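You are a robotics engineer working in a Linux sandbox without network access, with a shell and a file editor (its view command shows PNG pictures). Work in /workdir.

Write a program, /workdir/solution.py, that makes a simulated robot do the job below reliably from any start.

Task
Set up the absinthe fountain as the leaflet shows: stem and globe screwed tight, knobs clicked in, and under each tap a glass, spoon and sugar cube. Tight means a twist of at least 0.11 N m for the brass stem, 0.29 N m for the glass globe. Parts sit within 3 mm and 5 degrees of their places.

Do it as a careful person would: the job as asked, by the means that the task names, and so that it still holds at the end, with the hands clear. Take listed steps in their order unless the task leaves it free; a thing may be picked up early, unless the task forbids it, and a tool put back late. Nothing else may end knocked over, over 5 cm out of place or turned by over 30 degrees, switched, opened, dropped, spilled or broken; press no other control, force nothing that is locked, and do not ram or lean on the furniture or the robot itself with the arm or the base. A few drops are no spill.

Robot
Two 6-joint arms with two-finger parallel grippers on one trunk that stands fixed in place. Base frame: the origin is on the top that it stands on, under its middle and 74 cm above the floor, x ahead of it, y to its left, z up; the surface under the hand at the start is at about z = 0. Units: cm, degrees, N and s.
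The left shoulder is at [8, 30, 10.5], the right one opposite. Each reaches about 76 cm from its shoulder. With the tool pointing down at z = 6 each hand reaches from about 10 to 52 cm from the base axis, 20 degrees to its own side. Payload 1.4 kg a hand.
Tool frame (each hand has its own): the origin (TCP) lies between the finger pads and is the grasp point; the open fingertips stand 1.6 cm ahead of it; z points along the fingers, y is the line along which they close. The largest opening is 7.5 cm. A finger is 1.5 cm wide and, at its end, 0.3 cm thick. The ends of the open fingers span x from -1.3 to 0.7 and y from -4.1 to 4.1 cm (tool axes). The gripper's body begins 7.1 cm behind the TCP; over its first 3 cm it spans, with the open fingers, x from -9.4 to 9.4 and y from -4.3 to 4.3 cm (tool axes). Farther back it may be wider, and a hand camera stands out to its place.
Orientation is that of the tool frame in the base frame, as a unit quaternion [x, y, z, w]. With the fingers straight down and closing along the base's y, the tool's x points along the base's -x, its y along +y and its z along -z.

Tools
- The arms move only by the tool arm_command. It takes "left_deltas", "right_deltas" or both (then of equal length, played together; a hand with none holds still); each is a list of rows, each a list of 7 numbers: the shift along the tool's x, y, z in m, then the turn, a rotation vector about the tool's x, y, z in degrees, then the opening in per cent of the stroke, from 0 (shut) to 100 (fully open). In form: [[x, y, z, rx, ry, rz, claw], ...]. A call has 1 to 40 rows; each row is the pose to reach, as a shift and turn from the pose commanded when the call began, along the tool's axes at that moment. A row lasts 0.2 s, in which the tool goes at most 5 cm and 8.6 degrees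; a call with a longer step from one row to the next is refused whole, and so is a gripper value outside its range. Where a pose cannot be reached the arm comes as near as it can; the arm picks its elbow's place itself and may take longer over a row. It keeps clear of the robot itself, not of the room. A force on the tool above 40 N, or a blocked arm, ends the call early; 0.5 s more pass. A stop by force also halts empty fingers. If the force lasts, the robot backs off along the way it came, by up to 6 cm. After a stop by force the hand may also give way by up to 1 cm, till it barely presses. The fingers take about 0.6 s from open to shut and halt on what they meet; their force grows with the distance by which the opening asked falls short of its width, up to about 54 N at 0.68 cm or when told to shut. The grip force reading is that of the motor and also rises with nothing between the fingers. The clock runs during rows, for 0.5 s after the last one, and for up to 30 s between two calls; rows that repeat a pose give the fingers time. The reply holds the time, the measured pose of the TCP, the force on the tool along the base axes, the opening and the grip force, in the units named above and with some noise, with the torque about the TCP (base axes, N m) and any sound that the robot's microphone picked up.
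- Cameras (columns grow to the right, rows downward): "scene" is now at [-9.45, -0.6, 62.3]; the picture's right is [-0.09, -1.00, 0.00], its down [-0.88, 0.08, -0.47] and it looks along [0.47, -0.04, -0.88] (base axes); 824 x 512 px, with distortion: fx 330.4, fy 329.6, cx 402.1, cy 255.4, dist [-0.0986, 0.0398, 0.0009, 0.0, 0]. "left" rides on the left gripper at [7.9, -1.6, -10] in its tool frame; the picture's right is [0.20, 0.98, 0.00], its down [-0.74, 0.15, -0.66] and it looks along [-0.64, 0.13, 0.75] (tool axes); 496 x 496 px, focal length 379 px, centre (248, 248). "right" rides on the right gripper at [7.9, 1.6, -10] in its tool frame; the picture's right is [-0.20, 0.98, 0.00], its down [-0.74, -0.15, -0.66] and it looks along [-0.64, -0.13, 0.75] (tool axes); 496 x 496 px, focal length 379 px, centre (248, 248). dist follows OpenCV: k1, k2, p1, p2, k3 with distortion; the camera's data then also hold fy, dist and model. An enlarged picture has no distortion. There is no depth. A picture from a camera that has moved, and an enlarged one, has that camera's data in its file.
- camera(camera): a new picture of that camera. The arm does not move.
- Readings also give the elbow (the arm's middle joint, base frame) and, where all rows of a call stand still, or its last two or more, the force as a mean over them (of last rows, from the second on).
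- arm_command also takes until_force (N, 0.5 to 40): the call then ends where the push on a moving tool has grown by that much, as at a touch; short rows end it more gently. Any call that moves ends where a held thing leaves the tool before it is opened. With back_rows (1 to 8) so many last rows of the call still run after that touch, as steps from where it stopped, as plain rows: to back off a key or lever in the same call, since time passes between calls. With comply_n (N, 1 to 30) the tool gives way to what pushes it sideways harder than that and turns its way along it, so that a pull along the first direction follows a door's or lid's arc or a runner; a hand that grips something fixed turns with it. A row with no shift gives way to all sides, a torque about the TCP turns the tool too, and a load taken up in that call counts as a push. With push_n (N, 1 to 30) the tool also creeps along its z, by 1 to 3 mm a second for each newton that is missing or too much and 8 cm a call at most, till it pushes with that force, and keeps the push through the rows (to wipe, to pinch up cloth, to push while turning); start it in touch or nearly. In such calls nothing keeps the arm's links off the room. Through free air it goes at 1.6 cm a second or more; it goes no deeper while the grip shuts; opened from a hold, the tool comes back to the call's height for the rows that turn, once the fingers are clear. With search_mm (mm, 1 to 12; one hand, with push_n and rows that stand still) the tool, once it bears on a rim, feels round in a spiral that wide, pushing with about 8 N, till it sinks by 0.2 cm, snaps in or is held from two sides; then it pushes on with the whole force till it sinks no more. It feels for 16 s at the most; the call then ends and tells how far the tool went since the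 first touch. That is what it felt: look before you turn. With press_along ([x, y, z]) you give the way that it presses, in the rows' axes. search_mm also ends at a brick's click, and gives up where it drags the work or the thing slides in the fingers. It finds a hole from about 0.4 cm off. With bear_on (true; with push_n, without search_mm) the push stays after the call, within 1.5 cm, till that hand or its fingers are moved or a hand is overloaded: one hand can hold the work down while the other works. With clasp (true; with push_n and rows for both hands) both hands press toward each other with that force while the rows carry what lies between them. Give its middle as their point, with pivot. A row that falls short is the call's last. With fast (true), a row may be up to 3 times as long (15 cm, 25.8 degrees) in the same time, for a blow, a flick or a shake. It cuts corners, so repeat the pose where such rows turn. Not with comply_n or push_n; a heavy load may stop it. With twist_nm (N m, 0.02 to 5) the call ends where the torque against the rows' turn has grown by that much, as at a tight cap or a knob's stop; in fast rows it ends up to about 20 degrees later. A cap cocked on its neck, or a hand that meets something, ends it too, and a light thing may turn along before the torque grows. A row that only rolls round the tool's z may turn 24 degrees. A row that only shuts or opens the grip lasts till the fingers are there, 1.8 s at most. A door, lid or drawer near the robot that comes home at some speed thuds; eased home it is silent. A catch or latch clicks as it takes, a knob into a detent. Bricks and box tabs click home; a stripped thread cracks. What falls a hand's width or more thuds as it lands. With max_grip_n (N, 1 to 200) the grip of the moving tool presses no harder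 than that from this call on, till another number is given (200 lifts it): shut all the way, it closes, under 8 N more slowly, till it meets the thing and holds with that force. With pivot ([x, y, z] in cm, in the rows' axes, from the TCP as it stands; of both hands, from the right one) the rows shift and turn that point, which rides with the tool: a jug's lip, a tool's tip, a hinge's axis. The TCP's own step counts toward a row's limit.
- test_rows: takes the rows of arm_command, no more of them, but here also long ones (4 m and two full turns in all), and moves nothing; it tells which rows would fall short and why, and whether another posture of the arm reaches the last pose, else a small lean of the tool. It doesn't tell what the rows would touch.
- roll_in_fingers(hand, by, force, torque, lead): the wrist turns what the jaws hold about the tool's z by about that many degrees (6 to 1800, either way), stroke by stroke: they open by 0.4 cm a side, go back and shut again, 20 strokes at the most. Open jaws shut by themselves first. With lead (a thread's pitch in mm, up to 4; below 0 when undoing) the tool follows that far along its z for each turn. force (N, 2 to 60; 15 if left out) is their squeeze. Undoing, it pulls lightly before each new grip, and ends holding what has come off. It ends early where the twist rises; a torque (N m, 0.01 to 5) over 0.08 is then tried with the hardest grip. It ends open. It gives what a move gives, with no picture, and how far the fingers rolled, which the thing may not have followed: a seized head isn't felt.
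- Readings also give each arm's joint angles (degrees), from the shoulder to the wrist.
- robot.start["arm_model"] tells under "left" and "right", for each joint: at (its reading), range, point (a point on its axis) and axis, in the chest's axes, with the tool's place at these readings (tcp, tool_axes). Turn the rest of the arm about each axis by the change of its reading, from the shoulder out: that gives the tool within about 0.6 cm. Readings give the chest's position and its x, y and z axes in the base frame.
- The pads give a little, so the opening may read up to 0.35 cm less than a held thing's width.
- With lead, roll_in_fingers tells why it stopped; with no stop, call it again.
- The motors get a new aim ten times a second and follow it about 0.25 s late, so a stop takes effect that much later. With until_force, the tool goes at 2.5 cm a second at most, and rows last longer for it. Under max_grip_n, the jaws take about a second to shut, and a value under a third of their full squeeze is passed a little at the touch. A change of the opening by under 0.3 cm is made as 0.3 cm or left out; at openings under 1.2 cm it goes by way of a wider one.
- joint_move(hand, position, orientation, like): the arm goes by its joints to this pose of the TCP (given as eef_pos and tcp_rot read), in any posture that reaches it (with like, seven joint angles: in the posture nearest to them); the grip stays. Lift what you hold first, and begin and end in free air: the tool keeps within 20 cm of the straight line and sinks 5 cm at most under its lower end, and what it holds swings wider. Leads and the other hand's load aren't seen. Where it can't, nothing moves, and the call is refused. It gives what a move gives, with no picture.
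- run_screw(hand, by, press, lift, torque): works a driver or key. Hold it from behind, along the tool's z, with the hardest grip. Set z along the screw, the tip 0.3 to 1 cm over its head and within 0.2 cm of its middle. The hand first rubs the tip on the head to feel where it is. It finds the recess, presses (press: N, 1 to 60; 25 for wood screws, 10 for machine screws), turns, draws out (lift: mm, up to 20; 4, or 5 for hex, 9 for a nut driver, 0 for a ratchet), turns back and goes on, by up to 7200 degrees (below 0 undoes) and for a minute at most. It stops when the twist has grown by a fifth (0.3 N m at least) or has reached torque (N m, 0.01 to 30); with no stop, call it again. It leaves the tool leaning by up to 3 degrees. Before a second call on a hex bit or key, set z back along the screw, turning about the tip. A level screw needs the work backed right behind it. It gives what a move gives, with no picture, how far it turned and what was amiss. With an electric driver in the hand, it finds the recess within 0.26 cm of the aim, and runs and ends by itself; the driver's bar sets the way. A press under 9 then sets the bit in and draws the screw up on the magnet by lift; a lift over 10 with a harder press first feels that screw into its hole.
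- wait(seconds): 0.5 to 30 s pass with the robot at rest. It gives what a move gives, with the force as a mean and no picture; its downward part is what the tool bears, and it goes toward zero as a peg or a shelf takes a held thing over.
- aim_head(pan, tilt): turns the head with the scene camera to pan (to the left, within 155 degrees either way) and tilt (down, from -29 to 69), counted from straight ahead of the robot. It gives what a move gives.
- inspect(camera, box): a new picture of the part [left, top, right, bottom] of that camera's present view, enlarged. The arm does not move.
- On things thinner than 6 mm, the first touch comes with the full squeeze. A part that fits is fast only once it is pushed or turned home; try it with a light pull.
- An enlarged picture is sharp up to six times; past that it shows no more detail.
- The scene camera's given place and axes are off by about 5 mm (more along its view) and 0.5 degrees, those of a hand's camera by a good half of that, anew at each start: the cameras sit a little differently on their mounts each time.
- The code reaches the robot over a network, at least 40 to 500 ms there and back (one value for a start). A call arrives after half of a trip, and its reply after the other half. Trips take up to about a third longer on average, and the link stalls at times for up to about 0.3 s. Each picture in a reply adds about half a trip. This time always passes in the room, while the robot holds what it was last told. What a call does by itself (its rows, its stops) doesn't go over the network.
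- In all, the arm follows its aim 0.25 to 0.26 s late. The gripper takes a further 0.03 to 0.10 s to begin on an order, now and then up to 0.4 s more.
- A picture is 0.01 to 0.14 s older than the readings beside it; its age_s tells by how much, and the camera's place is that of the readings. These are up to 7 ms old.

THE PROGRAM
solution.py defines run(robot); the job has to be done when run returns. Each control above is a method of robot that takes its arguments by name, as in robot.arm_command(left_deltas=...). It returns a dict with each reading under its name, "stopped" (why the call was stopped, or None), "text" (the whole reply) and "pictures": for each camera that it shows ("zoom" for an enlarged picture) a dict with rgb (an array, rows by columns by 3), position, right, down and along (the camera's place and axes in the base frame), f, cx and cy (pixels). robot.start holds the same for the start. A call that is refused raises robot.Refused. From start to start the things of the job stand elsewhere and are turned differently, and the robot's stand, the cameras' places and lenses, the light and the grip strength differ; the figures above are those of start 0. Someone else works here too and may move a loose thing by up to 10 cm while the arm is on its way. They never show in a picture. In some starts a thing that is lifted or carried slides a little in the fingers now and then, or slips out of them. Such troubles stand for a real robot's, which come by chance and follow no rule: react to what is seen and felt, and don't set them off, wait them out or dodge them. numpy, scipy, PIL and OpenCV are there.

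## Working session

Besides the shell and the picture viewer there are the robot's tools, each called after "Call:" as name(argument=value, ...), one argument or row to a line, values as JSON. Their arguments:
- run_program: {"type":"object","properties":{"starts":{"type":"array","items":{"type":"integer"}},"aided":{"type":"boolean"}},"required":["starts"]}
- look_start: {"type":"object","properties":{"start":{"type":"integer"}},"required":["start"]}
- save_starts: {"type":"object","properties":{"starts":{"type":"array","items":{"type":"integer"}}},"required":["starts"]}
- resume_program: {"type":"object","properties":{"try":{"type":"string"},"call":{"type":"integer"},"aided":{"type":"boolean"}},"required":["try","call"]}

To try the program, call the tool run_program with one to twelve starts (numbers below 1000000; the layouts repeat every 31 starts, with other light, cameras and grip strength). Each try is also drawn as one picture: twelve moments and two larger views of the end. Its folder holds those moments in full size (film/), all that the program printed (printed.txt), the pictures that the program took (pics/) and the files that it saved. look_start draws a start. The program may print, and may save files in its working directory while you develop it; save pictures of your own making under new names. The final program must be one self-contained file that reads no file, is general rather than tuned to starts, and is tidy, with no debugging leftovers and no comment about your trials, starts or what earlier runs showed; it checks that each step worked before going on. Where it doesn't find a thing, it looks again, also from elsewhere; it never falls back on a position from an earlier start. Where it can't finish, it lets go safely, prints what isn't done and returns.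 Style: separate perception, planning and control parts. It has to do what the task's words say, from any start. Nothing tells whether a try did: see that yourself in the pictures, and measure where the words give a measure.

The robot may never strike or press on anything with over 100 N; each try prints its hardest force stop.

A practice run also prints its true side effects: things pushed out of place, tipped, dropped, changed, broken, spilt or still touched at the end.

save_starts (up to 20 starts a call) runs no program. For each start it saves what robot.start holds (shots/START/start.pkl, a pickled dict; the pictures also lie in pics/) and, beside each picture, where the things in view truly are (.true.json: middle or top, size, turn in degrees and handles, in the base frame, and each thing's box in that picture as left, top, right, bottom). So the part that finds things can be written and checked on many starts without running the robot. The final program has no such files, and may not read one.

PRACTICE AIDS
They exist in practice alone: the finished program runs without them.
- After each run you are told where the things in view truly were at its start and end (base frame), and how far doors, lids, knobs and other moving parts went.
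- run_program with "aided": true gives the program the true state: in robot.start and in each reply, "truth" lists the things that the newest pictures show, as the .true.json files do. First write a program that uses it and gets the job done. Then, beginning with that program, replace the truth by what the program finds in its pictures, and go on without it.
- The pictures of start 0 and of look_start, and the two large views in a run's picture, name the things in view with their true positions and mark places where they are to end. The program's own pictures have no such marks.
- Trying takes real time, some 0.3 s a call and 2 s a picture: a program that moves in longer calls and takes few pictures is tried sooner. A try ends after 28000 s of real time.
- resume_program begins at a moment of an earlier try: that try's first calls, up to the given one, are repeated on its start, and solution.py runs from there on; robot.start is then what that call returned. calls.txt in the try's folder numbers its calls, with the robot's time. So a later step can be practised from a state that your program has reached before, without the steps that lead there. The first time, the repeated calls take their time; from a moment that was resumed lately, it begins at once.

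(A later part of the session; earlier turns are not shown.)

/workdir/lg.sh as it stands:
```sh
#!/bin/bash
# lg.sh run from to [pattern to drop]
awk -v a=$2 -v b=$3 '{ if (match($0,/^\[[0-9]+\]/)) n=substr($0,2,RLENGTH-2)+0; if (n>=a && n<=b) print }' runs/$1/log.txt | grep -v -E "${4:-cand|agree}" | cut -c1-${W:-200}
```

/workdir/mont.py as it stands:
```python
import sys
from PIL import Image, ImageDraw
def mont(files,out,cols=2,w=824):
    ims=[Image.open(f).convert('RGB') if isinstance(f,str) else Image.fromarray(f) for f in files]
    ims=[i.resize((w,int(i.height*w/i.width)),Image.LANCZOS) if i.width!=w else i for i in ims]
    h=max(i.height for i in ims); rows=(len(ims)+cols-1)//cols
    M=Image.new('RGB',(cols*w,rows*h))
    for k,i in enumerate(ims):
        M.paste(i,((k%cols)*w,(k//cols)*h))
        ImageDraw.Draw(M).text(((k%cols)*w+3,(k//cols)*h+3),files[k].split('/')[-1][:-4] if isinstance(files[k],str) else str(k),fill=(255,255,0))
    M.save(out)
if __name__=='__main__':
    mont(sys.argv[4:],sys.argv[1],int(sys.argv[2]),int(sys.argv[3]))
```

```bash
cd /workdir && cat src/30_vision.py
```

```text
# ------------------------------------------------------------------------------------------------
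# Perception: fitting outlines to pictures
# ------------------------------------------------------------------------------------------------

def scatter(spread, at=np.eye(4)):
    """Covariance of a pose from spreads (cm, then degrees) along and about the axes of `at`."""
    spread = np.repeat(spread, 3) if len(spread) == 2 else np.array(spread, float)
    R = at[:3, :3]
    carry = np.block([[R, np.cross(at[:3, 3], R.T).T], [0 * R, R]])
    carry = carry * np.maximum(spread * np.repeat([1, np.pi / 180], 3), 1e-5)
    return carry @ carry.T


class Frame:
    """A pose relative to a parent frame. With a spread (cm and degrees) a fit may change it."""

    def __init__(self, pose=np.eye(4), spread=None, parent=None):
        self.parent = parent
        self.reset(pose, spread)

    def reset(self, pose=None, spread=None):
        self.pose = self.expected = self.pose if pose is None else pose
        self.posterior = self.covariance = scatter(spread) if np.ndim(spread) == 1 else spread

    @property
    def world(self):
        return self.pose if self.parent is None else self.parent.world @ self.pose

    def rides_on(self, frame):
        return self is frame or (self.parent is not None and self.parent.rides_on(frame))

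    def chain(self):
        """The frames that a fit may change, from this one up."""
        above = self.parent.chain() if self.parent else []
        return above if self.covariance is None else [self] + above


class Thing:
    """A shape at a frame."""

    def __init__(self, kind, frame, shape=None):
        self.kind, self.frame, self.shape = kind, frame, shape or SHAPES[kind]

    @property
    def pose(self):
        return self.frame.world

    @property
    def position(self):
        return self.frame.world[:3, 3]

    @property
    def middle(self):
        return apply(self.pose, self.shape.bounds.mean(0))

    def corners(self):
        return apply(self.pose, self.shape.corners)

    def holds(self, point):
        return self.shape.distance(apply(inverse(self.pose), point[None]))[0] < 0.3


def level_scatter(thing, spread):
    """Covariance of a thing's pose from spreads along and about the room's axes through its middle."""
    return scatter(spread, inverse(thing.pose) @ shift(*thing.middle))


def stand(thing, pose, slide, turn):
    """Says that a thing rests at about this pose: it may be off sideways and about the vertical."""
    thing.frame.parent = None
    thing.frame.reset(pose)
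    thing.frame.reset(spread=level_scatter(thing, (slide, slide, 0.02, 0.15, 0.15, turn)))


def askew(thing):
    """Covariance of the pose of a thing that may have fallen and lie aslant on something."""
    return level_scatter(thing, (0.4, 0.4, 0.45, 4, 4, 3))


def camera_pose(picture):
    axes = np.column_stack([picture["right"], picture["down"], picture["along"]])
    u, _, v = np.linalg.svd(axes)
    return pose_of(u @ v, picture["position"])


class View:
    """A picture without distortion, taken from a camera frame."""

    def __init__(self, picture, frame, blockers=()):
        self.frame, self.blockers = frame, list(blockers)
        self.rgb = np.ascontiguousarray(picture["rgb"])
        self.f, self.centre = float(picture["f"]), np.array([picture["cx"], picture["cy"]], float)
        self.size = np.array(self.rgb.shape[1::-1])
        self._blurred, self._slopes = {}, {}

    def blurred(self, sigma):
        if sigma not in self._blurred:
            self._blurred[sigma] = cv2.GaussianBlur(self.rgb.astype(np.float32), (0, 0), sigma)
        return self._blurred[sigma]

    def detach(self):
        """Leaves the view where it is when its camera moves on."""
        self.frame = Frame(self.frame.world, (0.08, 0.15))
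        self.blockers = [Thing(thing.kind, Frame(thing.pose), thing.shape) for thing in self.blockers]
        return self

    def project(self, points):
        """Pixels and depths of points."""
        local = apply(inverse(self.frame.world), points)
        depth = local[..., 2]
        return self.f * local[..., :2] / np.maximum(depth, 1e-3)[..., None] + self.centre, depth

    def pixel_rates(self, points):
        """How the pixels of points change as the points move: one 2x3 matrix a point."""
        pixels, depth = self.project(points)
        axes = self.frame.world[:3, :3].T
        rates = self.f * axes[:2] - (pixels - self.centre)[:, :, None] * axes[2]
        return rates / np.maximum(depth, 1e-3)[:, None, None]

    def inside(self, pixels, margin=0):
        return ((pixels > margin) & (pixels < self.size - margin)).all(-1)

    def on_level(self, pixels, height):
        """Where the rays through pixels meet a level plane."""
        T = self.frame.world
        flat = (np.asarray(pixels, float) - self.centre) / self.f
        rays = np.concatenate([flat, np.ones(flat.shape[:-1] + (1,))], -1) @ T[:3, :3].T
        return T[:3, 3] + rays * (height - T[2, 3]) / np.minimum(rays[..., 2:], -1e-3)

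    def sample(self, image, pixels):
        spots = (pixels - 0.5).astype(np.float32)
        return cv2.remap(image, spots[..., 0], spots[..., 1], cv2.INTER_LINEAR,
                         borderMode=cv2.BORDER_REPLICATE)

    def slopes(self, tint, sigma):
        """Gradient of a tint across the picture, squashed to lengths under one."""
        if (tint, sigma) not in self._slopes:
            weights = TINT_TABLE[tint] if TINT_TABLE[tint].any() else np.full(3, 0.33)
            level = np.log(self.blurred(1.0) + 20) @ weights.astype(np.float32)
            slope = np.dstack([cv2.Sobel(level, cv2.CV_32F, *d, scale=1 / 8) for d in ((1, 0), (0, 1))])
            length = np.sqrt((slope * slope).sum(2, keepdims=True))
            slope *= length / (length * length + 0.022 ** 2)
            slope = cv2.GaussianBlur(slope, (0, 0), sigma) * (0.6 + 0.45 * sigma)
            self._slopes[tint, sigma] = slope / np.maximum(1, norm(slope))[..., None]
        return self._slopes[tint, sigma]

    def edge_strength(self, pixels, normals, tints, sigma):
        """How well the picture shows edges with these outward normals at these pixels."""
        strength = np.zeros(pixels.shape[:-1], np.float32)
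        for tint in np.unique(tints):
            chosen = tints == tint
            slope = self.sample(self.slopes(tint, sigma), pixels[:, chosen])
            across = -(slope * normals[..., chosen, :]).sum(-1)
            lengthwise = np.abs(slope[..., 0] * normals[..., chosen, 1]
                                - slope[..., 1] * normals[..., chosen, 0])
            across = across if TINT_TABLE[tint].any() else 0.5 * np.abs(across)
            strength[:, chosen] = np.maximum(across - 0.7 * lengthwise, 0)
        return strength * self.inside(pixels)


def hidden_by(things, points, eye, through_glass=False):
    hidden = np.zeros(len(points), bool)
    for thing in things:
        back = inverse(thing.pose)
        local, local_eye = apply(back, points), apply(back, eye)
        for solid in thing.shape.solids:
            if not (through_glass and solid.clear):
                hidden |= solid.hides(local, local_eye)
    return hidden


class Trace:
    """The visible outline of one thing in one view, and the picture's edges near it."""

    def __init__(self, view, thing, others, limit=260):
        self.view, self.thing = view, thing
        T, eye = thing.pose, view.frame.world[:3, 3]
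        rows = thing.shape.outline(apply(inverse(T), eye))
        pixels, depth = view.project(apply(T, rows[:, :3]))
        whole = max(len(rows), 1)
        rows = rows[view.inside(pixels, 3) & (depth > 2)]
        in_view, probed = len(rows), np.clip(len(rows), 1, 2 * limit)
        rows = rows[np.linspace(0, in_view - 1, min(in_view, probed)).astype(int)]
        rows = rows[~hidden_by([thing], apply(T, rows[:, :3]), eye, True)]
        bare = max(len(rows), 1)
        blockers = [t for t in others if t is not thing] + view.blockers
        rows = rows[~hidden_by(blockers, apply(T, rows[:, :3]), eye)]
        self.visible = in_view / whole * len(rows) / bare
        length = in_view * thing.shape.spacing * len(rows) / probed
        self.usable = len(rows) >= 12 and length > 4.5   # a shorter scrap would fit any edge
        rows = rows[np.linspace(0, len(rows) - 1, min(len(rows), limit)).astype(int)]
        self.local, self.rim = rows[:, :3], rows[:, 10] > 0
        self.tints = np.where(self.rim, rows[:, 9], 0).astype(int)
        rates = view.pixel_rates(self.points())
        tangent = unit(np.einsum("nij,nj->ni", rates, rows[:, 3:6] @ T[:3, :3].T))
        outward = np.einsum("nij,nj->ni", rates, rows[:, 6:9] @ T[:3, :3].T)
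        self.normals = tangent[:, ::-1] * [1, -1]
        self.normals *= np.where((self.normals * outward).sum(1) < 0, -1, 1)[:, None]
        self.scale = view.f / max(norm(self.points().mean(0) - eye), 1) if len(rows) else 1
        self.noise = math.hypot(0.55, 0.018 * self.scale)
        self.support = 0.0

    def __len__(self):
        return len(self.local)

    def points(self):
        return apply(self.thing.pose, self.local)

    def find_edges(self, reach):
        """Notes the four best edges along each normal, within so many pixels."""
        step = max(1.0, reach / 24)
        offsets = np.arange(-math.ceil(reach / step) - 3, math.ceil(reach / step) + 4) * step
        self.anchors = self.view.project(self.points())[0]
        line = self.anchors[:, None] + offsets[:, None] * self.normals[:, None]
        image = self.view.blurred(0.7 if step < 1.5 else 1.5)
        side = (self.normals[:, ::-1] * [1, -1])[:, None] * step
        colours = sum(self.view.sample(image, line + k * side) for k in (-2.5, -1, 1, 2.5)) / 4
        change = (colours[:, :-2] - colours[:, 2:]) / (cv2.blur(colours, (9, 1))[:, 1:-1] + 20)
        light = change.mean(2, keepdims=True)
        strength = np.sqrt((0.55 * light[..., 0]) ** 2 + ((change - light) ** 2).sum(2))
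        tinted = (change * TINT_TABLE[self.tints][:, None]).sum(2)
        strength = strength + 0.8 * np.maximum(tinted, 0)
        a, b, c = strength[:, :-2], strength[:, 1:-1], strength[:, 2:]
        fitting = np.clip(0.45 + 1.6 * tinted[:, 1:-1] / (b + 1e-6), 0.15, 1)
        quality = ((b > a) & (b >= c)) * b * b / (b * b + 0.06 ** 2) * fitting
        quality *= self.view.inside(line[:, 2:-2], 1) * np.sqrt(b / (b.max(1, keepdims=True) + 1e-6))
        where = offsets[2:-2] + step * 0.5 * (a - c) / np.minimum(a - 2 * b + c, -1e-6)
        best = np.argsort(-quality, axis=1)[:, :4]
        self.offsets = np.take_along_axis(where, best, 1)
        self.quality = np.take_along_axis(quality, best, 1)

    def misses(self, width):
        """Distance from each outline point to its edge, and the trust in that edge."""
        moved = ((self.view.project(self.points())[0] - self.anchors) * self.normals).sum(1)
        miss = self.offsets - moved[:, None]
        likely = self.quality * np.exp(-0.5 * (miss / width) ** 2)
        total = likely.sum(1)
        return (likely * miss).sum(1) / (total + 1e-9), total / (total + 0.12)


class Fit:
    """Moves the free frames of views and things until the outlines lie on the pictures' edges.

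    The pairs of view and thing are taken in turn, each searched for only as far as the earlier
    ones leave it uncertain. A pair whose outline the picture does not bear out is left out.
    """

    def __init__(self, pairs, others=(), least_support=0.45):
        self.others = list({id(t): t for t in list(others) + [t for _, t in pairs]}.values())
        frames = [f for view, thing in pairs for f in view.frame.chain() + thing.frame.chain()]
        self.frames = list({id(f): f for f in frames}.values())
        self.prior = np.zeros((6 * len(self.frames),) * 2)
        for i, frame in enumerate(self.frames):
            self.prior[6 * i:6 * i + 6, 6 * i:6 * i + 6] = np.linalg.inv(frame.covariance)
        self.covariance = np.linalg.inv(self.prior)
        self.traces = []
        self.random = np.random.default_rng(0)
        for view, thing in pairs:
            self._take_up(view, thing, least_support)
        self.traces = [Trace(t.view, t.thing, self.others) for t in self.traces]
        self.traces = [t for t in self.traces if t.usable]
        for trace in self.traces:
            trace.find_edges(4 * trace.noise + 2)
        self._settle(self.traces, (1.6, 1.3, 1.1, 1.1))
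        for i, frame in enumerate(self.frames):
            frame.posterior = self.covariance[6 * i:6 * i + 6, 6 * i:6 * i + 6]

    def support(self, thing, view=None):
        """The best share of a thing's outline that a picture bore out."""
        return max([t.support for t in self.traces if t.thing is thing and view in (None, t.view)],
                   default=0.0)

    def _rates(self, trace):
        """How the outline's pixels change with each free frame."""
        points = trace.points()
        pixel = trace.view.pixel_rates(points)
        rates = np.zeros((len(points), 2, 6 * len(self.frames)))
        for sign, owner in ((1, trace.thing.frame), (-1, trace.view.frame)):
            for frame in owner.chain():
                T, i = frame.world, 6 * self.frames.index(frame)
                rates[:, :, i:i + 3] += sign * pixel @ T[:3, :3]
                rates[:, :, i + 3:i + 6] += sign * np.cross((points - T[:3, 3])[:, None], pixel) @ T[:3, :3]
        return rates

    def _move(self, step):
        for i, frame in enumerate(self.frames):
            frame.pose = frame.pose @ from_twist(step[6 * i:6 * i + 6])

    def _search(self, trace):
        """Tries many poses within the present uncertainty and moves to the best one."""
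        pick = np.linspace(0, len(trace) - 1, min(len(trace), 110)).astype(int)
        root = np.linalg.cholesky(self.covariance + 1e-12 * np.eye(len(self.covariance)))
        rates = self._rates(trace)[pick] @ root / math.sqrt(len(pick))
        _, sizes, ways = np.linalg.svd(rates.reshape(-1, len(root)), full_matrices=False)
        used = sizes > 0.8
        if not used.any() or sizes[0] < 1.5 * trace.noise:
            return
        sizes, ways = sizes[used], ways[used]
        moves = (rates @ ways.T * math.sqrt(len(pick))).reshape(-1, len(sizes)).T
        pixels = trace.view.project(trace.points()[pick])[0]
        best, width = np.zeros((1, len(sizes))), np.full(len(sizes), 1.25)
        sigmas = [s for s in (12, 6, 3, 1.5) if s < max(sizes[0] / 2, 2)]
        for sigma in sigmas + sigmas[-1:]:
            count = 1500 if len(best) == 1 and sizes[0] > 6 else 600
            trials = best[np.arange(count) % len(best)]
            trials[len(best):] += width * self.random.normal(size=trials[len(best):].shape)
            spots = pixels + (trials @ moves).reshape(count, -1, 2)
            score = trace.view.edge_strength(spots, trace.normals[pick], trace.tints[pick], sigma)
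            score = score.mean(1) - 0.006 * (trials * trials).sum(1)
            best, width = trials[np.argsort(-score)[:12]], np.minimum(0.8 * sigma / sizes, 0.6)
        self._move(root @ ways.T @ best[0])

    def _settle(self, traces, widths):
        """Least-squares steps with edges trusted within these multiples of their noise."""
        for width in widths:
            matrix = self.prior.copy()
            drift = [to_twist(inverse(f.expected) @ f.pose) for f in self.frames]
            pull = -self.prior @ np.concatenate(drift or [[]])
            for trace in traces:
                miss, trust = trace.misses(trace.noise * (width if trace is traces[-1] else min(width, 2)))
                trace.support = float(trust[trace.rim].mean()) if trace.rim.any() else 0.0
                rates = (self._rates(trace) * trace.normals[:, :, None]).sum(1)
                weight = trust * min(1, 40 / len(trace)) / trace.noise ** 2
                # Light and blur may swell or shrink a silhouette, so its size counts for little.
                swell = weight * trace.rim / math.sqrt(weight @ trace.rim + (0.8 * trace.noise) ** -2)
                weighted = weight * rates.T - np.outer(swell @ rates, swell)
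                matrix += weighted @ rates
                pull += weighted @ miss
            self.covariance = np.linalg.inv(matrix)
            self._move(self.covariance @ pull)

    def _take_up(self, view, thing, least_support):
        before, covariance = [f.pose for f in self.frames], self.covariance
        trace = Trace(view, thing, self.others)
        if trace.usable:
            self._search(trace)
        for widths in ((5, 3.5, 2.5, 2), (2.5, 1.8, 1.4, 1.2, 1.2)):
            trace = Trace(view, thing, self.others)
            if not trace.usable:
                break
            trace.find_edges(2.5 * widths[0] * trace.noise)
            self._settle(self.traces + [trace], widths)
        if trace.usable and trace.support >= least_support:
            self.traces.append(trace)
        else:
            self.covariance = covariance
            for frame, pose in zip(self.frames, before):
                frame.pose = pose


def agreement(views, thing, others):
    """The share of a thing's visible outline that the views bear out, and how much of it is visible."""
    borne = seen = 0.0
    for view in views:
        trace = Trace(view, thing, others)
        if trace.usable and trace.rim.any():
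            trace.find_edges(4 * trace.noise + 2)
            borne += trace.visible * trace.misses(1.2 * trace.noise)[1][trace.rim].mean()
            seen += trace.visible
    return borne / max(seen, 1e-6), seen


def revise(views, thing, others, spread):
    """Tries whether a thing has strayed by about this spread, or by three times as much.

    The farther off a pose is, the better the views must bear it out. Returns the agreement in the end.
    """
    frame = thing.frame
    start, kept = frame.pose, (frame.pose, frame.covariance)
    borne, seen = agreement(views, thing, others)
    merit = borne
    for factor, good_enough in ((1, 0.85), (3, 0.55)):
        if borne < good_enough:
            frame.reset(start)
            for scale in (factor, 0.5):
                frame.reset(spread=spread * scale ** 2)
                Fit([(view, thing) for view in views], others)
            better, shown = agreement(views, thing, others)
            move = to_twist(inverse(start) @ frame.pose)
            doubt = 0.04 + 0.04 * math.sqrt(move @ np.linalg.solve(spread, move))
            if better - doubt > merit and better > 0.48 and shown > 0.8 * seen:
                merit, borne, seen, kept = better - doubt, better, shown, (frame.pose, frame.posterior)
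    frame.reset(*kept)
    return borne, seen
```

```bash
cd /workdir && W=200 ./lg.sh 058_start25 625 690 'cand' | cut -c1-190 | head -70; python mont.py /tmp/t.png 1 1300 runs/058_start25/fits/0644.jpg runs/058_start25/fits/0649.jpg runs/058_start25/fits/0656.jpg
```

```text
[625]    fit 0.6s base 0.85 mv 0.00,0.0; stem 0.74 mv 0.02,0.0; glass 0.67 mv 0.03,0.0; glass 0.00 mv 0.00,0.0; spoon 0.00 mv 0.00,0.0; cube 0.62 mv 0.04,0.1; cube 0.00 mv 0.00,0.0; crossarm
[628]    fit 1.1s base 0.86 mv 0.00,0.0; stem 0.71 mv 0.01,0.0; glass 0.63 mv 0.02,0.1; glass 0.00 mv 0.01,0.0; spoon 0.00 mv 0.01,0.0; cube 0.62 mv 0.01,0.1; cube 0.00 mv 0.01,0.0; crossarm
[629]    fit 2.0s base 0.78/0.73 mv 0.00,0.0; stem 0.00/0.00 mv 0.00,0.0; glass 0.72/0.70 mv 0.03,0.0; glass 0.00/0.00 mv 0.01,0.0; spoon 0.00/0.00 mv 0.01,0.0; cube 0.63/0.61 mv 0.01,0.3; c
[629]       agree spoon 0.72 seen 1.59
[629]       agree spoon 0.72 seen 1.59
[629]     revise spoon 0.72 seen 1.59 MOVED 0.01,0.1 est-true [0.05 0.04 0.  ]
[629]   -> True [0.15 0.21] [0.06 0.07 0.03]0.0t0
[629]
        REVIEW
        stem [ 0.   -0.02  0.01]0.1 TRUE [0.   0.   0.05]t0
        glass [ 0.07 -0.07  0.  ]0.1 TRUE [ 0.13 -0.05 -0.05]t0
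        glass [-0.04 -0.07 -0.01]0.0 TRUE [-0.01 -0.03 -0.05]t0
        spoon [0.02 0.08 0.04]0.2 TRUE [0.06 0.07 0.03]0.0t0
        spoon [-0.1  -0.08  0.03]0.4 TRUE [-0.05 -0.11  0.03]0.0t0
        cube [0.03 0.07 0.01]2.0 TRUE [0.11 0.05 0.03]-1.0t0
        cube [-0.01  0.01  0.01]0.8 TRUE [ 0.08 -0.01  0.03]-1.0t0
        crossarm [-0.01 -0.08  0.02]0.3 TRUE [ 0.02 -0.1  -0.05]0.0t0
        knob [-0.01 -0.05  0.07]0.0 TRUE [ 0.07 -0.02 -0.05]t0
        knob [-0.02 -0.1  -0.03]0.0 TRUE [ 0.05 -0.06 -0.05]t0
[629] == PLACE globe cpu 284
[631] park right
[631] take globe[19.9 41.5  5.6] left tilt 50 at [-0.1 -0.4 10.8]
[631] reach globe[19.9 41.5  5.6] left tilt 50 at [-0.1 -0.4 10.8] 
[636]    fit 0.9s globe 0.47/0.58 mv 0.71,1.6; tool [ 0.07  0.04 -0.05 -0.24  0.31  0.36]
[640]    width 5.08
[644]    fit 0.2s globe 0.59 mv 0.03,0.9;
[644]    fit 0.6s globe 0.54/0.51 mv 0.75,4.8; tool [ 0.   -0.01 -0.01  0.04  0.14 -0.05]
[644]       agree globe 0.53 seen 0.97
[644]       agree globe 0.53 seen 0.97
[644]       agree globe 0.54 seen 0.97
[644]     revise globe 0.53 seen 0.97  est-true [-0.22  0.73 -0.03] w 5.08
[644] carry left goal[22.8 10.1 19.6]
[645] line_up left goal[22.8 10.1 19.6] 1.15 
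[649]    fit 0.2s globe 0.59 mv 0.49,2.3;
[649]       agree globe 0.62 seen 0.55
[649]       agree globe 0.69 seen 0.54
[649]     revise globe 0.62 seen 0.55  est-true [ 0.61 -0.99 -0.08] w 5.0
[649]    fit 0.7s base 0.63/0.00 mv 0.01,0.1; stem 0.00/0.00 mv 0.01,0.1; crossarm 0.68/0.00 mv 0.02,0.1; globe 0.00/0.66 mv 0.04,0.3; tool [ 0. -0.  0.  0.  0.  0.]
[649]       agree base 0.66 seen 0.08
[649]       agree stem 0.00 seen 0.00
[649]       agree crossarm 0.71 seen 0.21
[649]       agree globe 0.38 seen 1.32
[649]       agree globe 0.39 seen 1.31
[649]       agree globe 0.55 seen 1.29
[649]     revise globe 0.38 seen 1.32  est-true [ 0.58 -0.94 -0.08] w 5.0
[656]    fit 0.2s globe 0.65 mv 0.05,0.5;
[656]    fit 0.7s base 0.61/0.00 mv 0.00,0.0; stem 0.00/0.00 mv 0.00,0.0; crossarm 0.64/0.00 mv 0.00,0.0; globe 0.00/0.65 mv 0.05,0.4; tool [ 0.  0.  0.  0. -0.  0.]
[656]       agree base 0.66 seen 0.08
[656]       agree stem 0.00 seen 0.00
[656]       agree crossarm 0.66 seen 0.23
[656]       agree globe 0.38 seen 1.32
[656]       agree globe 0.38 seen 1.33
[656]       agree globe 0.56 seen 1.30
[656]     revise globe 0.38 seen 1.32  est-true [ 0.4  -0.99 -0.13] w 5.0
[656] feel_in left goal[22.8 10.  19.5] 0.75 0.25
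[662]   ^ at fill>insert>feel_in
[662] SETBACK the globe did not go in
[663]       ease F [-2.4, 0.8, -6.3] M [-0.03, -0.05, 0.03] tcp [22.48 10.37 31.36] yaw 19.7
[663] rise left 3.00
[666]    fit 0.3s globe 0.65 mv 0.10,0.2;
[666]    fit 0.6s globe 0.00/0.00 mv 0.00,0.0; tool [ 0.  0.  0. -0.  0.  0.]
[666]       agree globe 0.38 seen 1.34
[666]       agree globe 0.38 seen 1.34
[666]       agree globe 0.57 seen 1.30
[666]     revise globe 0.38 seen 1.34  est-true [ 0.49 -1.05 -0.16] w 5.0
[666] == PLACE globe cpu 296
[666] carry left goal[22.8 10.  19.5]
[667] line_up left goal[22.8 10.  19.5] 1.15 
[669]    fit 0.2s globe 0.60 mv 0.07,0.3;
[669]    fit 0.9s base 0.64/0.00 mv 0.00,0.0; stem 0.00/0.00 mv 0.00,0.0; crossarm 0.70/0.00 mv 0.00,0.0; globe 0.45/0.53 mv 1.28,3.5; tool [ 0.3   0.08 -0.15 -0.09  0.33  0.18]
```

View /tmp/t.png

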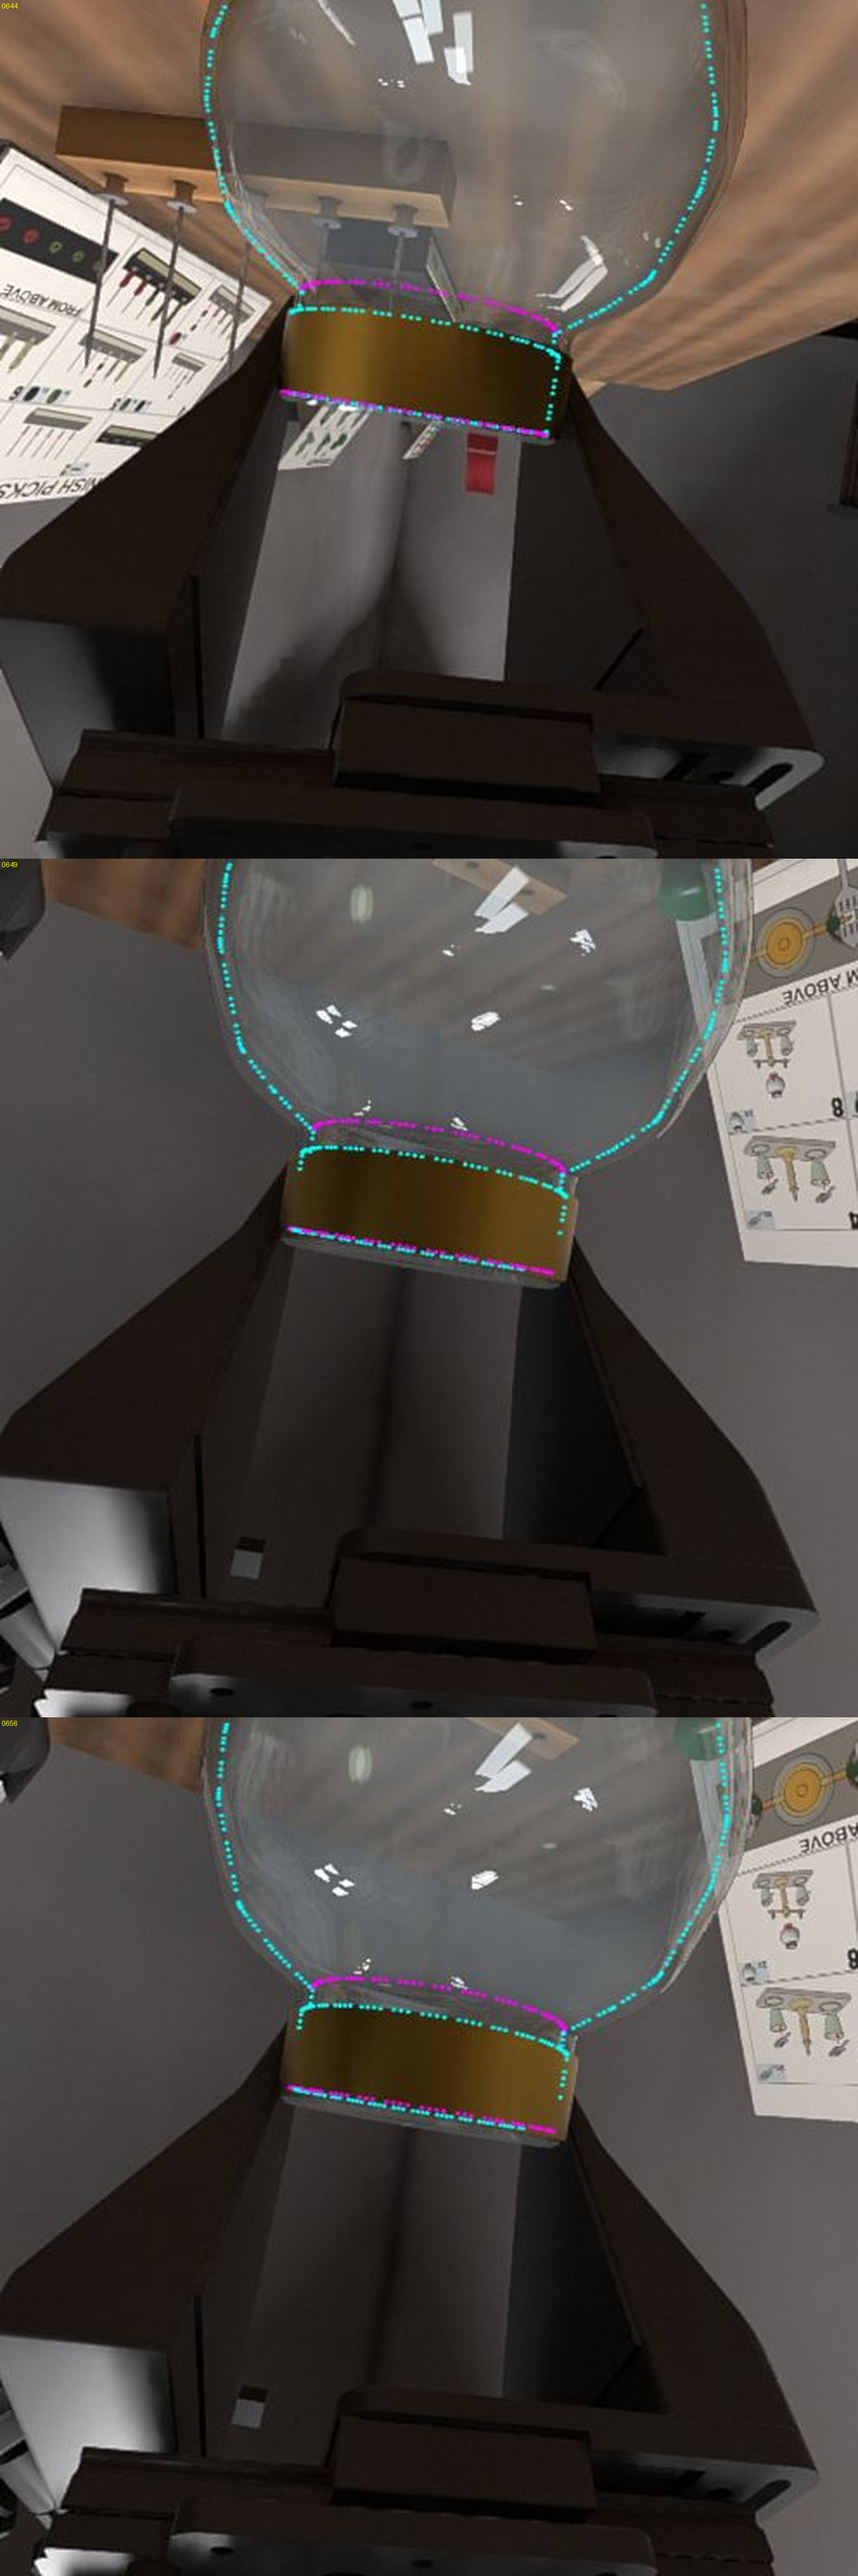

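```bash
cd /workdir && for r in $(ls runs | tail -60); do if grep -q "revise globe.*est-true.* w " runs/$r/log.txt 2>/dev/null; then echo -n "$r: "; grep "revise globe.*est-true.* w " runs/$r/log.txt | sed -E 's/.*est-true \[(.*)\].*/\1/' | awk '{printf "%.2f ", sqrt($1*$1+$2*$2)}'; echo; fi; done; grep -n "globe" src/20_shapes.py; sed -n 1,140p src/20_shapes.py
```

```text
046_start0: 0.44 0.19 0.07 0.10 0.05 
046_start1: 0.45 0.07 0.10 
046_start2: 0.23 0.68 0.65 0.67 0.59 0.65 0.61 0.11 0.13 0.14 
046_start4: 0.89 0.11 0.14 0.13 0.11 
046_start5: 0.19 0.15 0.12 0.15 
047_start10: 0.30 0.06 0.06 0.08 0.06 
047_start8: 0.22 0.10 0.06 
047_start9: 0.10 0.09 0.10 
049_start10: 0.16 0.13 0.10 0.11 
049_start11: 0.28 0.02 0.12 
049_start12: 0.74 0.47 0.35 0.40 
049_start3: 0.06 0.21 0.20 0.20 0.18 0.20 0.19 0.17 
049_start7: 0.17 0.15 0.03 0.05 
050_start13: 1.07 0.34 0.05 0.04 0.48 0.32 0.33 0.30 
050_start14: 0.21 0.06 0.02 
050_start15: 0.17 0.15 0.16 0.11 
050_start6: 0.20 0.22 0.20 0.17 
052_start1: 0.24 0.28 0.25 0.26 
052_start2: 0.07 0.19 0.14 0.19 0.17 
058_start23: 0.56 0.08 0.28 0.09 0.06 0.07 0.14 0.02 
058_start25: 0.76 1.16 1.10 1.07 1.16 0.32 0.61 0.38 0.80 0.63 0.38 0.73 0.64 0.36 0.33 
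058_start26: 0.41 0.14 0.21 0.09 0.04 0.07 0.06 
058_start55: 0.07 0.11 0.15 0.10 0.04 
256:def globe_shape():
317:          "knob": knob_shape(), "glass": glass_shape(), "globe": globe_shape(), "lid": lid_shape(),
327:PARTS = {"stem": 1, "glass": 2, "spoon": 2, "cube": 2, "crossarm": 1, "knob": 2, "globe": 1, "lid": 1}
330:TURNS = {kind: rot_z(np.arange(0, 360, {"stem": 10, "glass": 10, "knob": 10, "globe": 10, "lid": 10, "cube": 90,
348:    "stem": (90, 0), "knob": (90,), "glass": (0, 90), "globe": (0, 60, 85, 120)}.items()}


# ------------------------------------------------------------------------------------------------
# Shapes
# ------------------------------------------------------------------------------------------------

# How the inside of an outline differs from what lies round it, as weights on log(R, G, B).
# Without weights it may be lighter or darker.
TINTS = {
    "none": (0.0, 0.0, 0.0),
    "brass": (0.45, 0.45, -0.9),
    "green": (-0.75, 0.85, -0.1),
    "white": (0.0, 0.35, 0.65),
    "sugar": (0.0, 0.0, 0.0),
    "steel": (-0.7, 0.1, 0.9),
    "clear": (-0.8, 0.0, 0.8),
    "dark": (-0.6, -0.4, -0.1),
    "wood": (0.7, 0.4, -0.4),
}
TINT_INDEX = {name: i for i, name in enumerate(TINTS)}
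TINT_TABLE = np.array(list(TINTS.values()))
COMPASS = unit([way for way in itertools.product((-1, 0, 1), repeat=3) if any(way)])


class Convex:
    """A convex solid, kept as half spaces."""

    def __init__(self, points, clear=False):
        hull, self.clear = ConvexHull(points), clear
        self.corners = hull.points[hull.vertices]
        self.planes = np.unique(hull.equations.round(4), axis=0)
        bevels = np.column_stack([COMPASS, -(self.corners @ COMPASS.T).max(0)])
        self.bevelled = np.vstack([self.planes, bevels]).T
        self.centre = (self.corners.min(0) + self.corners.max(0)) / 2
        self.radius = norm(self.corners - self.centre).max()

    def hides(self, points, eye):
        """Which of the points lie behind this solid as seen from the eye."""
        rays = eye - points
        along = np.clip(((self.centre - points) * rays).sum(1) / (rays * rays).sum(1), 0, 1)
        hidden = norm(points + along[:, None] * rays - self.centre) < self.radius
        if hidden.any():
            height = points[hidden] @ self.planes[:, :3].T + self.planes[:, 3] + 0.03
            rate = rays[hidden] @ self.planes[:, :3].T
            rate[np.abs(rate) < 1e-9] = 1e-9
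            enter = np.where(rate < 0, -height / rate, 0).max(1)
            leave = np.where(rate > 0, -height / rate, 1).min(1)
            hidden[hidden] = np.maximum(enter, 0) < np.minimum(leave, 1)
        return hidden


def box_corners(x, y, z):
    return np.array(list(itertools.product(x, y, z)), float)


def rod(a, b, radius, far_radius=None, sides=10):
    """Corners of a many-sided rod from a to b."""
    a, b = np.array(a, float), np.array(b, float)
    axis = unit(b - a)
    u = unit(np.cross(axis, [1, 0, 0] if abs(axis[0]) < 0.9 else [0, 1, 0]))
    angle = np.arange(sides) * 2 * np.pi / sides
    ring = np.outer(np.cos(angle), u) + np.outer(np.sin(angle), np.cross(axis, u))
    return np.vstack([a + radius * ring, b + (radius if far_radius is None else far_radius) * ring])


class Shape:
    """A rigid shape: its edges, its turned surfaces and the convex solids that fill it."""

    def __init__(self, spacing=0.12):
        self.spacing = spacing
        self.edges = np.zeros((0, 14))   # point, tangent, two face normals, tint, kind
        self.lathes = []
        self.solids = []

    def _add_edges(self, points, tangent, first, second, tint, kind):
        columns = [np.broadcast_to(c, points.shape) for c in (points, tangent, first, second)]
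        tail = np.broadcast_to([TINT_INDEX[tint], kind], (len(points), 2))
        self.edges = np.vstack([self.edges, np.hstack(columns + [tail])])

    def _add_line(self, a, b, first, second, tint, kind):
        count = round(norm(b - a) / self.spacing)
        if count:
            share = (np.arange(count)[:, None] + 0.5) / count
            self._add_edges(a + share * (b - a), unit(b - a), first, second, tint, kind)

    def solid(self, points, clear=False):
        self.solids.append(Convex(points, clear))
        return self

    def lathe(self, profile, tint, at=np.eye(4), filled=True, ends=True):
        """A turned surface. The (radius, height) profile runs upward along the outside."""
        profile = np.array(profile, float)
        self.lathes.append((profile, at, TINT_INDEX[tint]))
        steps = unit(np.diff(profile, axis=0))
        normals = np.column_stack([steps[:, 1], -steps[:, 0]])
        for i in range(1, len(profile) - 1) if ends else ():
            (radius, height), before, after = profile[i], normals[i - 1], normals[i]
            convex = before[0] * after[1] - before[1] * after[0] > 0
            sharp = before @ after < math.cos(math.radians(50))
            angle = np.linspace(0, 2 * np.pi, max(12, int(6.3 * radius / self.spacing)), False)
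            out = np.column_stack([np.cos(angle), np.sin(angle), 0 * angle])
            turned = [v @ at[:3, :3].T for v in (np.cross(UP, out), before[0] * out + before[1] * UP,
                                                 after[0] * out + after[1] * UP)]
            if convex or sharp:
                self._add_edges(apply(at, radius * out + height * UP), *turned, tint,
                                convex + 2 * sharp)
        for (r0, z0), (r1, z1) in zip(profile, profile[1:]) if filled else ():
            if z1 > z0 + 0.05:
                self.solid(apply(at, rod([0, 0, z0], [0, 0, z1], max(r0, 0.01), max(r1, 0.01), 12)), tint == "clear")
        return self

    def plate(self, outline, low, high, tint):
        """A flat piece with a counter-clockwise outline, or a slot with a clockwise one."""
        ring = np.column_stack([outline, np.zeros(len(outline))])
        sides = np.cross(unit(np.roll(ring, -1, 0) - ring), UP)
        for a, b, side, before in zip(ring, np.roll(ring, -1, 0), sides, np.roll(sides, 1, 0)):
            self._add_line(a + high * UP, b + high * UP, side, UP, tint, 3)
            self._add_line(a + low * UP, b + low * UP, side, -UP, tint, 3)
            self._add_line(a + low * UP, a + high * UP, side, before, tint, 3)
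        return self

    def block(self, points, tint):
        """The convex body round the points."""
        hull = ConvexHull(points)
        for i, (corners, others) in enumerate(zip(hull.simplices, hull.neighbors)):
            for k, j in enumerate(others):
                first, second = hull.equations[i, :3], hull.equations[j, :3]
                if j > i and first @ second < 0.9999:
                    a, b = hull.points[np.delete(corners, k)]
                    self._add_line(a, b, first, second, tint, 1 + 2 * (first @ second < 0.6))
        return self.solid(points)

    def loft(self, sections, tint):
        """A body through counter-clockwise cross sections, given from its root to its free end."""
        sections = np.array(sections, float)
        for low, high in zip(sections, sections[1:]):
            across = np.roll(low + high, -1, 0) - (low + high)
            sides = unit(np.cross(across, high - low + np.roll(high - low, -1, 0)))
            for a, b, side, before in zip(low, high, sides, np.roll(sides, 1, 0)):
                self._add_line(a, b, side, before, tint, 1)
```

```bash
cd /workdir && sed -n 140,290p src/20_shapes.py; ls runs/058_start25/smp | grep globe; ls exp | tr '\n' ' '
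```

```text
                self._add_line(a, b, side, before, tint, 1)
            self.solid(np.vstack([low, high]))
        for a, b, side in zip(high, np.roll(high, -1, 0), sides):
            self._add_line(a, b, side, UP, tint, 1)
        return self

    def corners(self):
        return np.vstack([solid.corners for solid in self.solids])

    def bounds(self):
        return np.array([self.corners.min(0), self.corners.max(0)])

    def skin(self):
        """Points spread thinly through the shape."""
        points = np.vstack([self.corners] + [(s.corners[:, None] * k + s.corners * (1 - k)).reshape(-1, 3)
                                             for s in self.solids for k in (0.25, 0.5)])
        cell = max(0.8, min(self.bounds[1] - self.bounds[0]) / 4)
        return points[np.unique(np.round(points / cell), axis=0, return_index=True)[1]]

    def distance(self, points):
        """From points to the shape; never more than the true distance, and below zero inside."""
        return np.min([(points @ s.bevelled[:3] + s.bevelled[3]).max(-1) for s in self.solids], 0)

    def outline(self, eye):
        """Edges as seen from the eye: points, tangents, outward ways, tints, and which are rims."""
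        e = self.edges
        sight = eye - e[:, :3]
        first, second = (sight * e[:, 6:9]).sum(1) > 0, (sight * e[:, 9:12]).sum(1) > 0
        rim = (first != second) & (e[:, 13] % 2 == 1)
        keep = rim | (first & second & (e[:, 13] >= 2))
        e = e[keep]
        rows = [np.column_stack([e[:, :6], e[:, 6:9] + e[:, 9:12], e[:, 12], rim[keep]])]
        for profile, at, tint in self.lathes:
            x, y, z = apply(inverse(at), eye)
            for a, b in zip(profile, profile[1:]):
                count = round(norm(b - a) / self.spacing)
                nr, nz = unit([b[1] - a[1], a[0] - b[0]])
                if not count or nr < 0.05:
                    continue
                cosine = (a[0] - nz / nr * (z - a[1])) / max(math.hypot(x, y), 1e-6)
                for side in (1, -1) if abs(cosine) < 1 else ():
                    angle = math.atan2(y, x) + side * math.acos(cosine)
                    plane = np.array([[math.cos(angle), math.sin(angle), 0], UP]) @ at[:3, :3].T
                    row = np.empty((count, 11))
                    share = (np.arange(count)[:, None] + 0.5) / count
                    row[:, :3] = (a + share * (b - a)) @ plane + at[:3, 3]
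                    row[:, 3:] = [*(unit(b - a) @ plane), *(np.array([nr, nz]) @ plane), tint, 1]
                    rows.append(row)
        return np.vstack(rows)


def mirrored(half):
    """Counter-clockwise outline from its right half, given from the bottom up."""
    return half + [(-x, y) for x, y in reversed(half)]


def rounded_box(x, y, z, radius):
    inner = box_corners(*[(a + radius, b - radius) for a, b in (x, y, z)])
    return (inner[:, None] + radius * COMPASS).reshape(-1, 3)


SLAB_TOP, BOSS_TOP, STUD_TOP = 2.12, 4.0, 5.1  # heights on the base
RING_X = 9.8                                   # rings, from the base's middle
STEM_COLLAR, STEM_TOP = 12.25, 16.3
HUB_HEIGHT, SOCKET_X, SOCKET_TOP = 3.0, 7.5, 2.4
KNOB_PIN, KNOB_HEIGHT = 1.4, 3.6
GLASS_HEIGHT, GLOBE_HEIGHT, LID_PLUG = 10.05, 11.2, 0.7
SPOON_THICKNESS, CUBE_SIZE = 0.2, 1.6
REST_HEIGHT, DISH_FLOOR = 1.6, 0.4


def base_shape():
    top = SLAB_TOP
    shape = Shape(0.2).block(rounded_box((-14, 14), (-5.75, 5.75), (0.3, top), 0.2), "white")
    shape.lathe([(0, top), (3.58, top), (3.58, 2.4), (1.82, 3.18), (1.6, BOSS_TOP), (0, BOSS_TOP)], "brass")
    shape.lathe([(0.35, BOSS_TOP), (0.35, STUD_TOP), (0, STUD_TOP)], "brass")
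    for x in (-RING_X, RING_X):
        shape.lathe([(2.9, top), (3.2, top), (3.2, 2.5), (2.9, 2.5), (2.9, top), (3.2, top)], "brass",
                    shift(x, 0, 0), filled=False)
    return shape


def stem_shape():
    return Shape().lathe([(0, 0), (1.58, 0), (1.49, 1.35), (0.89, 2.25), (1.22, 5.1), (1.21, 9.5),
                          (0.88, 11.05), (1.47, 11.77), (1.47, STEM_COLLAR), (0.58, STEM_COLLAR),
                          (0.58, 15.1), (0.36, 15.25), (0.36, STEM_TOP), (0, STEM_TOP)], "brass")


def crossarm_shape():
    shape = Shape().lathe([(0, 0), (1.64, 0), (1.64, HUB_HEIGHT), (0.61, HUB_HEIGHT), (0.61, 2.5)], "brass")
    for turn in (rot_z(0), rot_z(180)):
        shape.lathe([(0, 0.2), (0.55, 0.2), (0.99, 0.6), (0.99, SOCKET_TOP), (0.46, SOCKET_TOP),
                     (0.46, 2)], "brass", turn @ shift(SOCKET_X, 0, 0))
        tube = turn @ shift(0, 0, 1.2) @ rot_y(90)
        shape.lathe([(0.48, 1.6), (0.48, SOCKET_X - 1)], "brass", tube, ends=False)
        shape.lathe([(0.28, SOCKET_X + 1), (0.28, 9.5)], "brass", tube, ends=False)
        shape.lathe([(0, 0.25), (0.28, 0.25), (0.28, 0.9)], "brass", turn @ shift(RING_X, 0, 0))
    return shape


def knob_shape():
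    shape = Shape(0.06)
    shape.lathe([(0, 0), (0.28, 0), (0.38, 0.17), (0.38, KNOB_PIN), (0.78, KNOB_PIN), (0.78, 1.8),
                 (0.7, 1.8)], "brass")
    return shape.lathe([(0.7, 1.8), (0.87, 2.15), (0.86, 3.3), (0.65, 3.55), (0, KNOB_HEIGHT)], "green")


def glass_shape():
    return Shape().lathe([(0, 0), (2.48, 0), (2.48, 0.3), (0.76, 0.92), (0.72, 2.5), (1.18, 3.3),
                          (1.87, 4.1), (2.1, 5.5), (2.5, 7.8), (2.9, GLASS_HEIGHT),
                          (0, GLASS_HEIGHT)], "green")


def globe_shape():
    shape = Shape().lathe([(0, 0), (2.12, 0), (1.9, 1.6), (1.5, 1.6)], "brass")
    shape.lathe([(1.9, 1.6), (3.1, 2.2), (3.9, 2.9), (4.3, 3.6), (4.77, 5.4), (4.72, 6.3), (4.15, 7.9),
                 (3.5, 8.5), (2.54, 9.2), (2.54, 9.7)], "clear")
    return shape.lathe([(2.5, 9.7), (2.68, 9.7), (2.68, GLOBE_HEIGHT), (0, GLOBE_HEIGHT)], "brass")


def lid_shape():
    return Shape(0.1).lathe([(0, 0), (2.22, 0), (2.22, LID_PLUG), (2.8, LID_PLUG), (2.8, 1.0),
                             (1.7, 1.7), (0.5, 2.1), (0.78, 2.55), (0.75, 3.5), (0.54, 3.8), (0, 3.8)],
                            "brass")


def spoon_shape():
    """The origin is under the middle of the slots; the tip points along y."""
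    handle = [(0.3, -8.92), (0.54, -8.6), (0.4, -4.0)]
    blade = [(0.4, -4.0), (1.7, -3.1), (1.78, -2.7), (1.52, 2.4), (1.35, 2.8), (0.15, 4.17)]
    shape = Shape(0.1).plate(mirrored(handle + blade[1:]), 0, SPOON_THICKNESS, "steel")
    for x, y in itertools.product((-0.9, 0, 0.9), (-1.8, -0.1, 1.6)):
        slot = [(x - 0.13, y - 0.6), (x - 0.13, y + 0.6), (x + 0.13, y + 0.6), (x + 0.13, y - 0.6)]
        shape.plate(slot, SPOON_THICKNESS - 0.01, SPOON_THICKNESS, "none")
    for half in (handle, blade):
        shape.solid([(x, y, z) for x, y in mirrored(half) for z in (0, SPOON_THICKNESS)])
    return shape


def cube_shape():
    return Shape(0.08).block(box_corners((-0.78, 0.78), (-0.78, 0.78), (0.02, 1.58)), "sugar")


def rest_shape():
    shape = Shape(0.15).block(box_corners((-3.4, 3.4), (-0.5, 0.5), (0, 0.8)), "wood")
    for x in (-3.9, 3.9):
        shape.block(box_corners((x - 0.5, x + 0.5), (-4.8, 4.8), (0, REST_HEIGHT)), "wood")
    return shape
0644_16_globe.pkl
0649_16_globe.pkl
0656_16_globe.pkl
0666_16_globe.pkl
0669_16_globe.pkl
0676_16_globe.pkl
0683_16_globe.pkl
0690_16_globe.pkl
0697_16_globe.pkl
0704_16_globe.pkl
0709_16_globe.pkl
0713_16_globe.pkl
0806_16_globe.pkl
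0833_16_globe.pkl
0848_16_globe.pkl
body.py c1.py c2.py c3.py c4.py c5.py c6.py cb.py cb2.py cb3.py d1.py d2.py drop.py e1.py e10.py e11.py e12.py e13.py e14.py e15.py e16.py e17.py e18.py e19.py e2.py e3.py e4.py e5.py e6.py e7.py e8.py e9.py ed.py f1.py f2.py f3.py f4.py f5.py f6.py feas1.py feas2.py feas3.py feas4.py feas5.py g1.py g2.py g3.py gd.py gd2.py gd3.py gd4.py gd5.py gd6.py gl.py h1.py harness.py hj.py k25.py k26.py m1.py m2.py m3.py ov.py plate.py rev.py rv.py rv2.py sag.py shapefit.py smp.py stop.py sv.py sw.py sweep.py t1.py t2.py t3.py t4.py t5.py t6.py v2.py v3.py v4.py v5.py w1.py w2.py why.py world.py 
```

```bash
cd /workdir && python mont.py /tmp/t.png 1 1300 runs/058_start25/fits/0636.jpg runs/058_start26/fits/0659.jpg runs/058_start26/fits/0665.jpg; cat exp/world.py
```

```text
from dev import *
KIND.update({'small wooden block':'block','spoon rest':'rest','sugar dish':'dish','pick block':'pick block'})
class FakeRig:
    def __init__(s):
        s.arms=[Arm('left',1),Arm('right',-1)]; s.head_pose=shift(-9,0,62)
        for a in s.arms:
            a.q=PARKED.copy(); a.reading=a.as_read(a.q); a.width=7.5; a.frame.reset(a.present())
    def other(s,a): return s.arms[a is s.arms[0]]
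def world(s):
    truth=pickle.load(open(f'/workdir/data/survey{s}.pkl','rb'))[0]; things=[]
    for t in truth:
        k=KIND.get(t['name']); c=np.array(t['centre'])
        if k is None: continue
        if k in('stem','knob'): T=shift(*c)@rot_z(t['yaw'])@rot_y(t['tilt'])@shift(0,0,-t['size'][2]/2)
        else: T=shift(c[0],c[1],t['foot_top_z'][0])@rot_z(t['yaw'])@shift(0,2.38*(k=='spoon'),0)
        th=Thing(k,Frame()); stand(th,T,.1,1); things.append(th)
    b=[t.position[1] for t in things if t.kind=='block']
    things.append(Thing('leaflet',Frame(shift(53,(b[0] if b else -71.5)+22.5,0))))
    return things
def goals(base,flip=0):
    R=rot_z(flip); top=BOSS_TOP+STEM_COLLAR
    g=[('stem',shift(0,0,STUD_TOP),6,shift(0,0,BOSS_TOP))]
    for x in(-1,1): g.append(('glass',shift(x*RING_X,0,SLAB_TOP),0,None))
    for x in(-1,1): g.append(('spoon',R@shift(x*RING_X,0,SLAB_TOP+GLASS_HEIGHT),0,None))
    for x in(-1,1): g.append(('cube',shift(x*RING_X,0,SLAB_TOP+GLASS_HEIGHT+.2),0,None))
    g.append(('crossarm',shift(0,0,top),0,None))
    for x in(-1,1): g.append(('knob',shift(x*SOCKET_X,0,top+SOCKET_TOP-KNOB_PIN),0,None))
    g.append(('globe',shift(0,0,BOSS_TOP+STEM_TOP),4,shift(0,0,top+3)))
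    g.append(('lid',shift(0,0,top+3+GLOBE_HEIGHT-LID_PLUG),0,None))
    return g
top=BOSS_TOP+STEM_COLLAR
def goals(flip=0):
    g=[('stem',shift(0,0,4.35),2.3)]
    for x in(-1,1): g.append(('glass',shift(x*RING_X,0,SLAB_TOP),2))
    for x in(-1,1): g.append(('spoon',shift(x*RING_X,0,SLAB_TOP+GLASS_HEIGHT)@rot_z(flip),1.5))
    for x in(-1,1): g.append(('cube',shift(x*RING_X,0,SLAB_TOP+GLASS_HEIGHT+.2),1.5))
    g.append(('crossarm',shift(0,0,top),5.3))
    for x in(-1,1): g.append(('knob',shift(x*SOCKET_X,0,top+SOCKET_TOP-KNOB_PIN),2.6))
    g.append(('globe',shift(0,0,top+3.3),2))
    g.append(('lid',shift(0,0,top+3+GLOBE_HEIGHT-LID_PLUG),2))
    return g
def why(space,grip,tools,lift,n=3):
    arm=space.arm; rows=[]; sh=tools.shape[:2]; tools=tools.reshape(-1,4,4); st=[(0,0,grip.opening),(0,lift,grip.width),(grip.back,0,grip.opening)]
    qs=[arm.solve(shift(0,0,u)@tools@shift(0,0,-b)) for b,u,w in st]
    room=np.min([np.minimum(arm.room(q),80-np.abs(np.nan_to_num(q[:,4]))) for q in qs],0)
    ok=np.flatnonzero(room>1.6)
    if not len(ok): i=room.argmax(); print('    ',arm.name,'ik only: room %.1f'%room[i],divmod(i,sh[1]),[q[i].round() for q in qs]); return
    g=np.array([space.clearance(q[ok],s[2]) for q,s in zip(qs,st)])
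    for k in np.argsort(-g.min(0))[:n]:
        i=ok[k]; j=g[:,k].argmin(); fr=[(Space(arm,[t]).clearance(qs[j][i],st[j][2])[0],t.kind) for t in space.things]; own=Space(arm,[]).clearance(qs[j][i],st[j][2])[0]
        print('    ',arm.name,divmod(int(i),sh[1]),'room %.1f'%room[i],g[:,k],qs[j][i].round(),'own %.2f'%own,[(round(a,1),b) for a,b in fr if a<own-1e-3 and a<.6])
def table_of(things):
    pts=np.array([t.position[:2] for t in things if t.kind in GRIPS or t.kind in('base','block','rest','dish')]); h=ConvexHull(pts).equations
    g=np.array(list(itertools.product(np.arange(14,52,4.),np.arange(-100,100,4.))))
    return g[(g@h[:,:2].T+h[:,2]).max(1)<3]
def goal_of(base,kind,P,lift):
    t=TURNS[kind]
    if kind=='lid': return Goal([P@shift(0,0,2.8*np.sin(np.radians(l)))@t@rot_y(-l) for l in(0,6,12)],base,lift,np.repeat([0,2,5],36))
    return Goal(P@t,base,lift)
```

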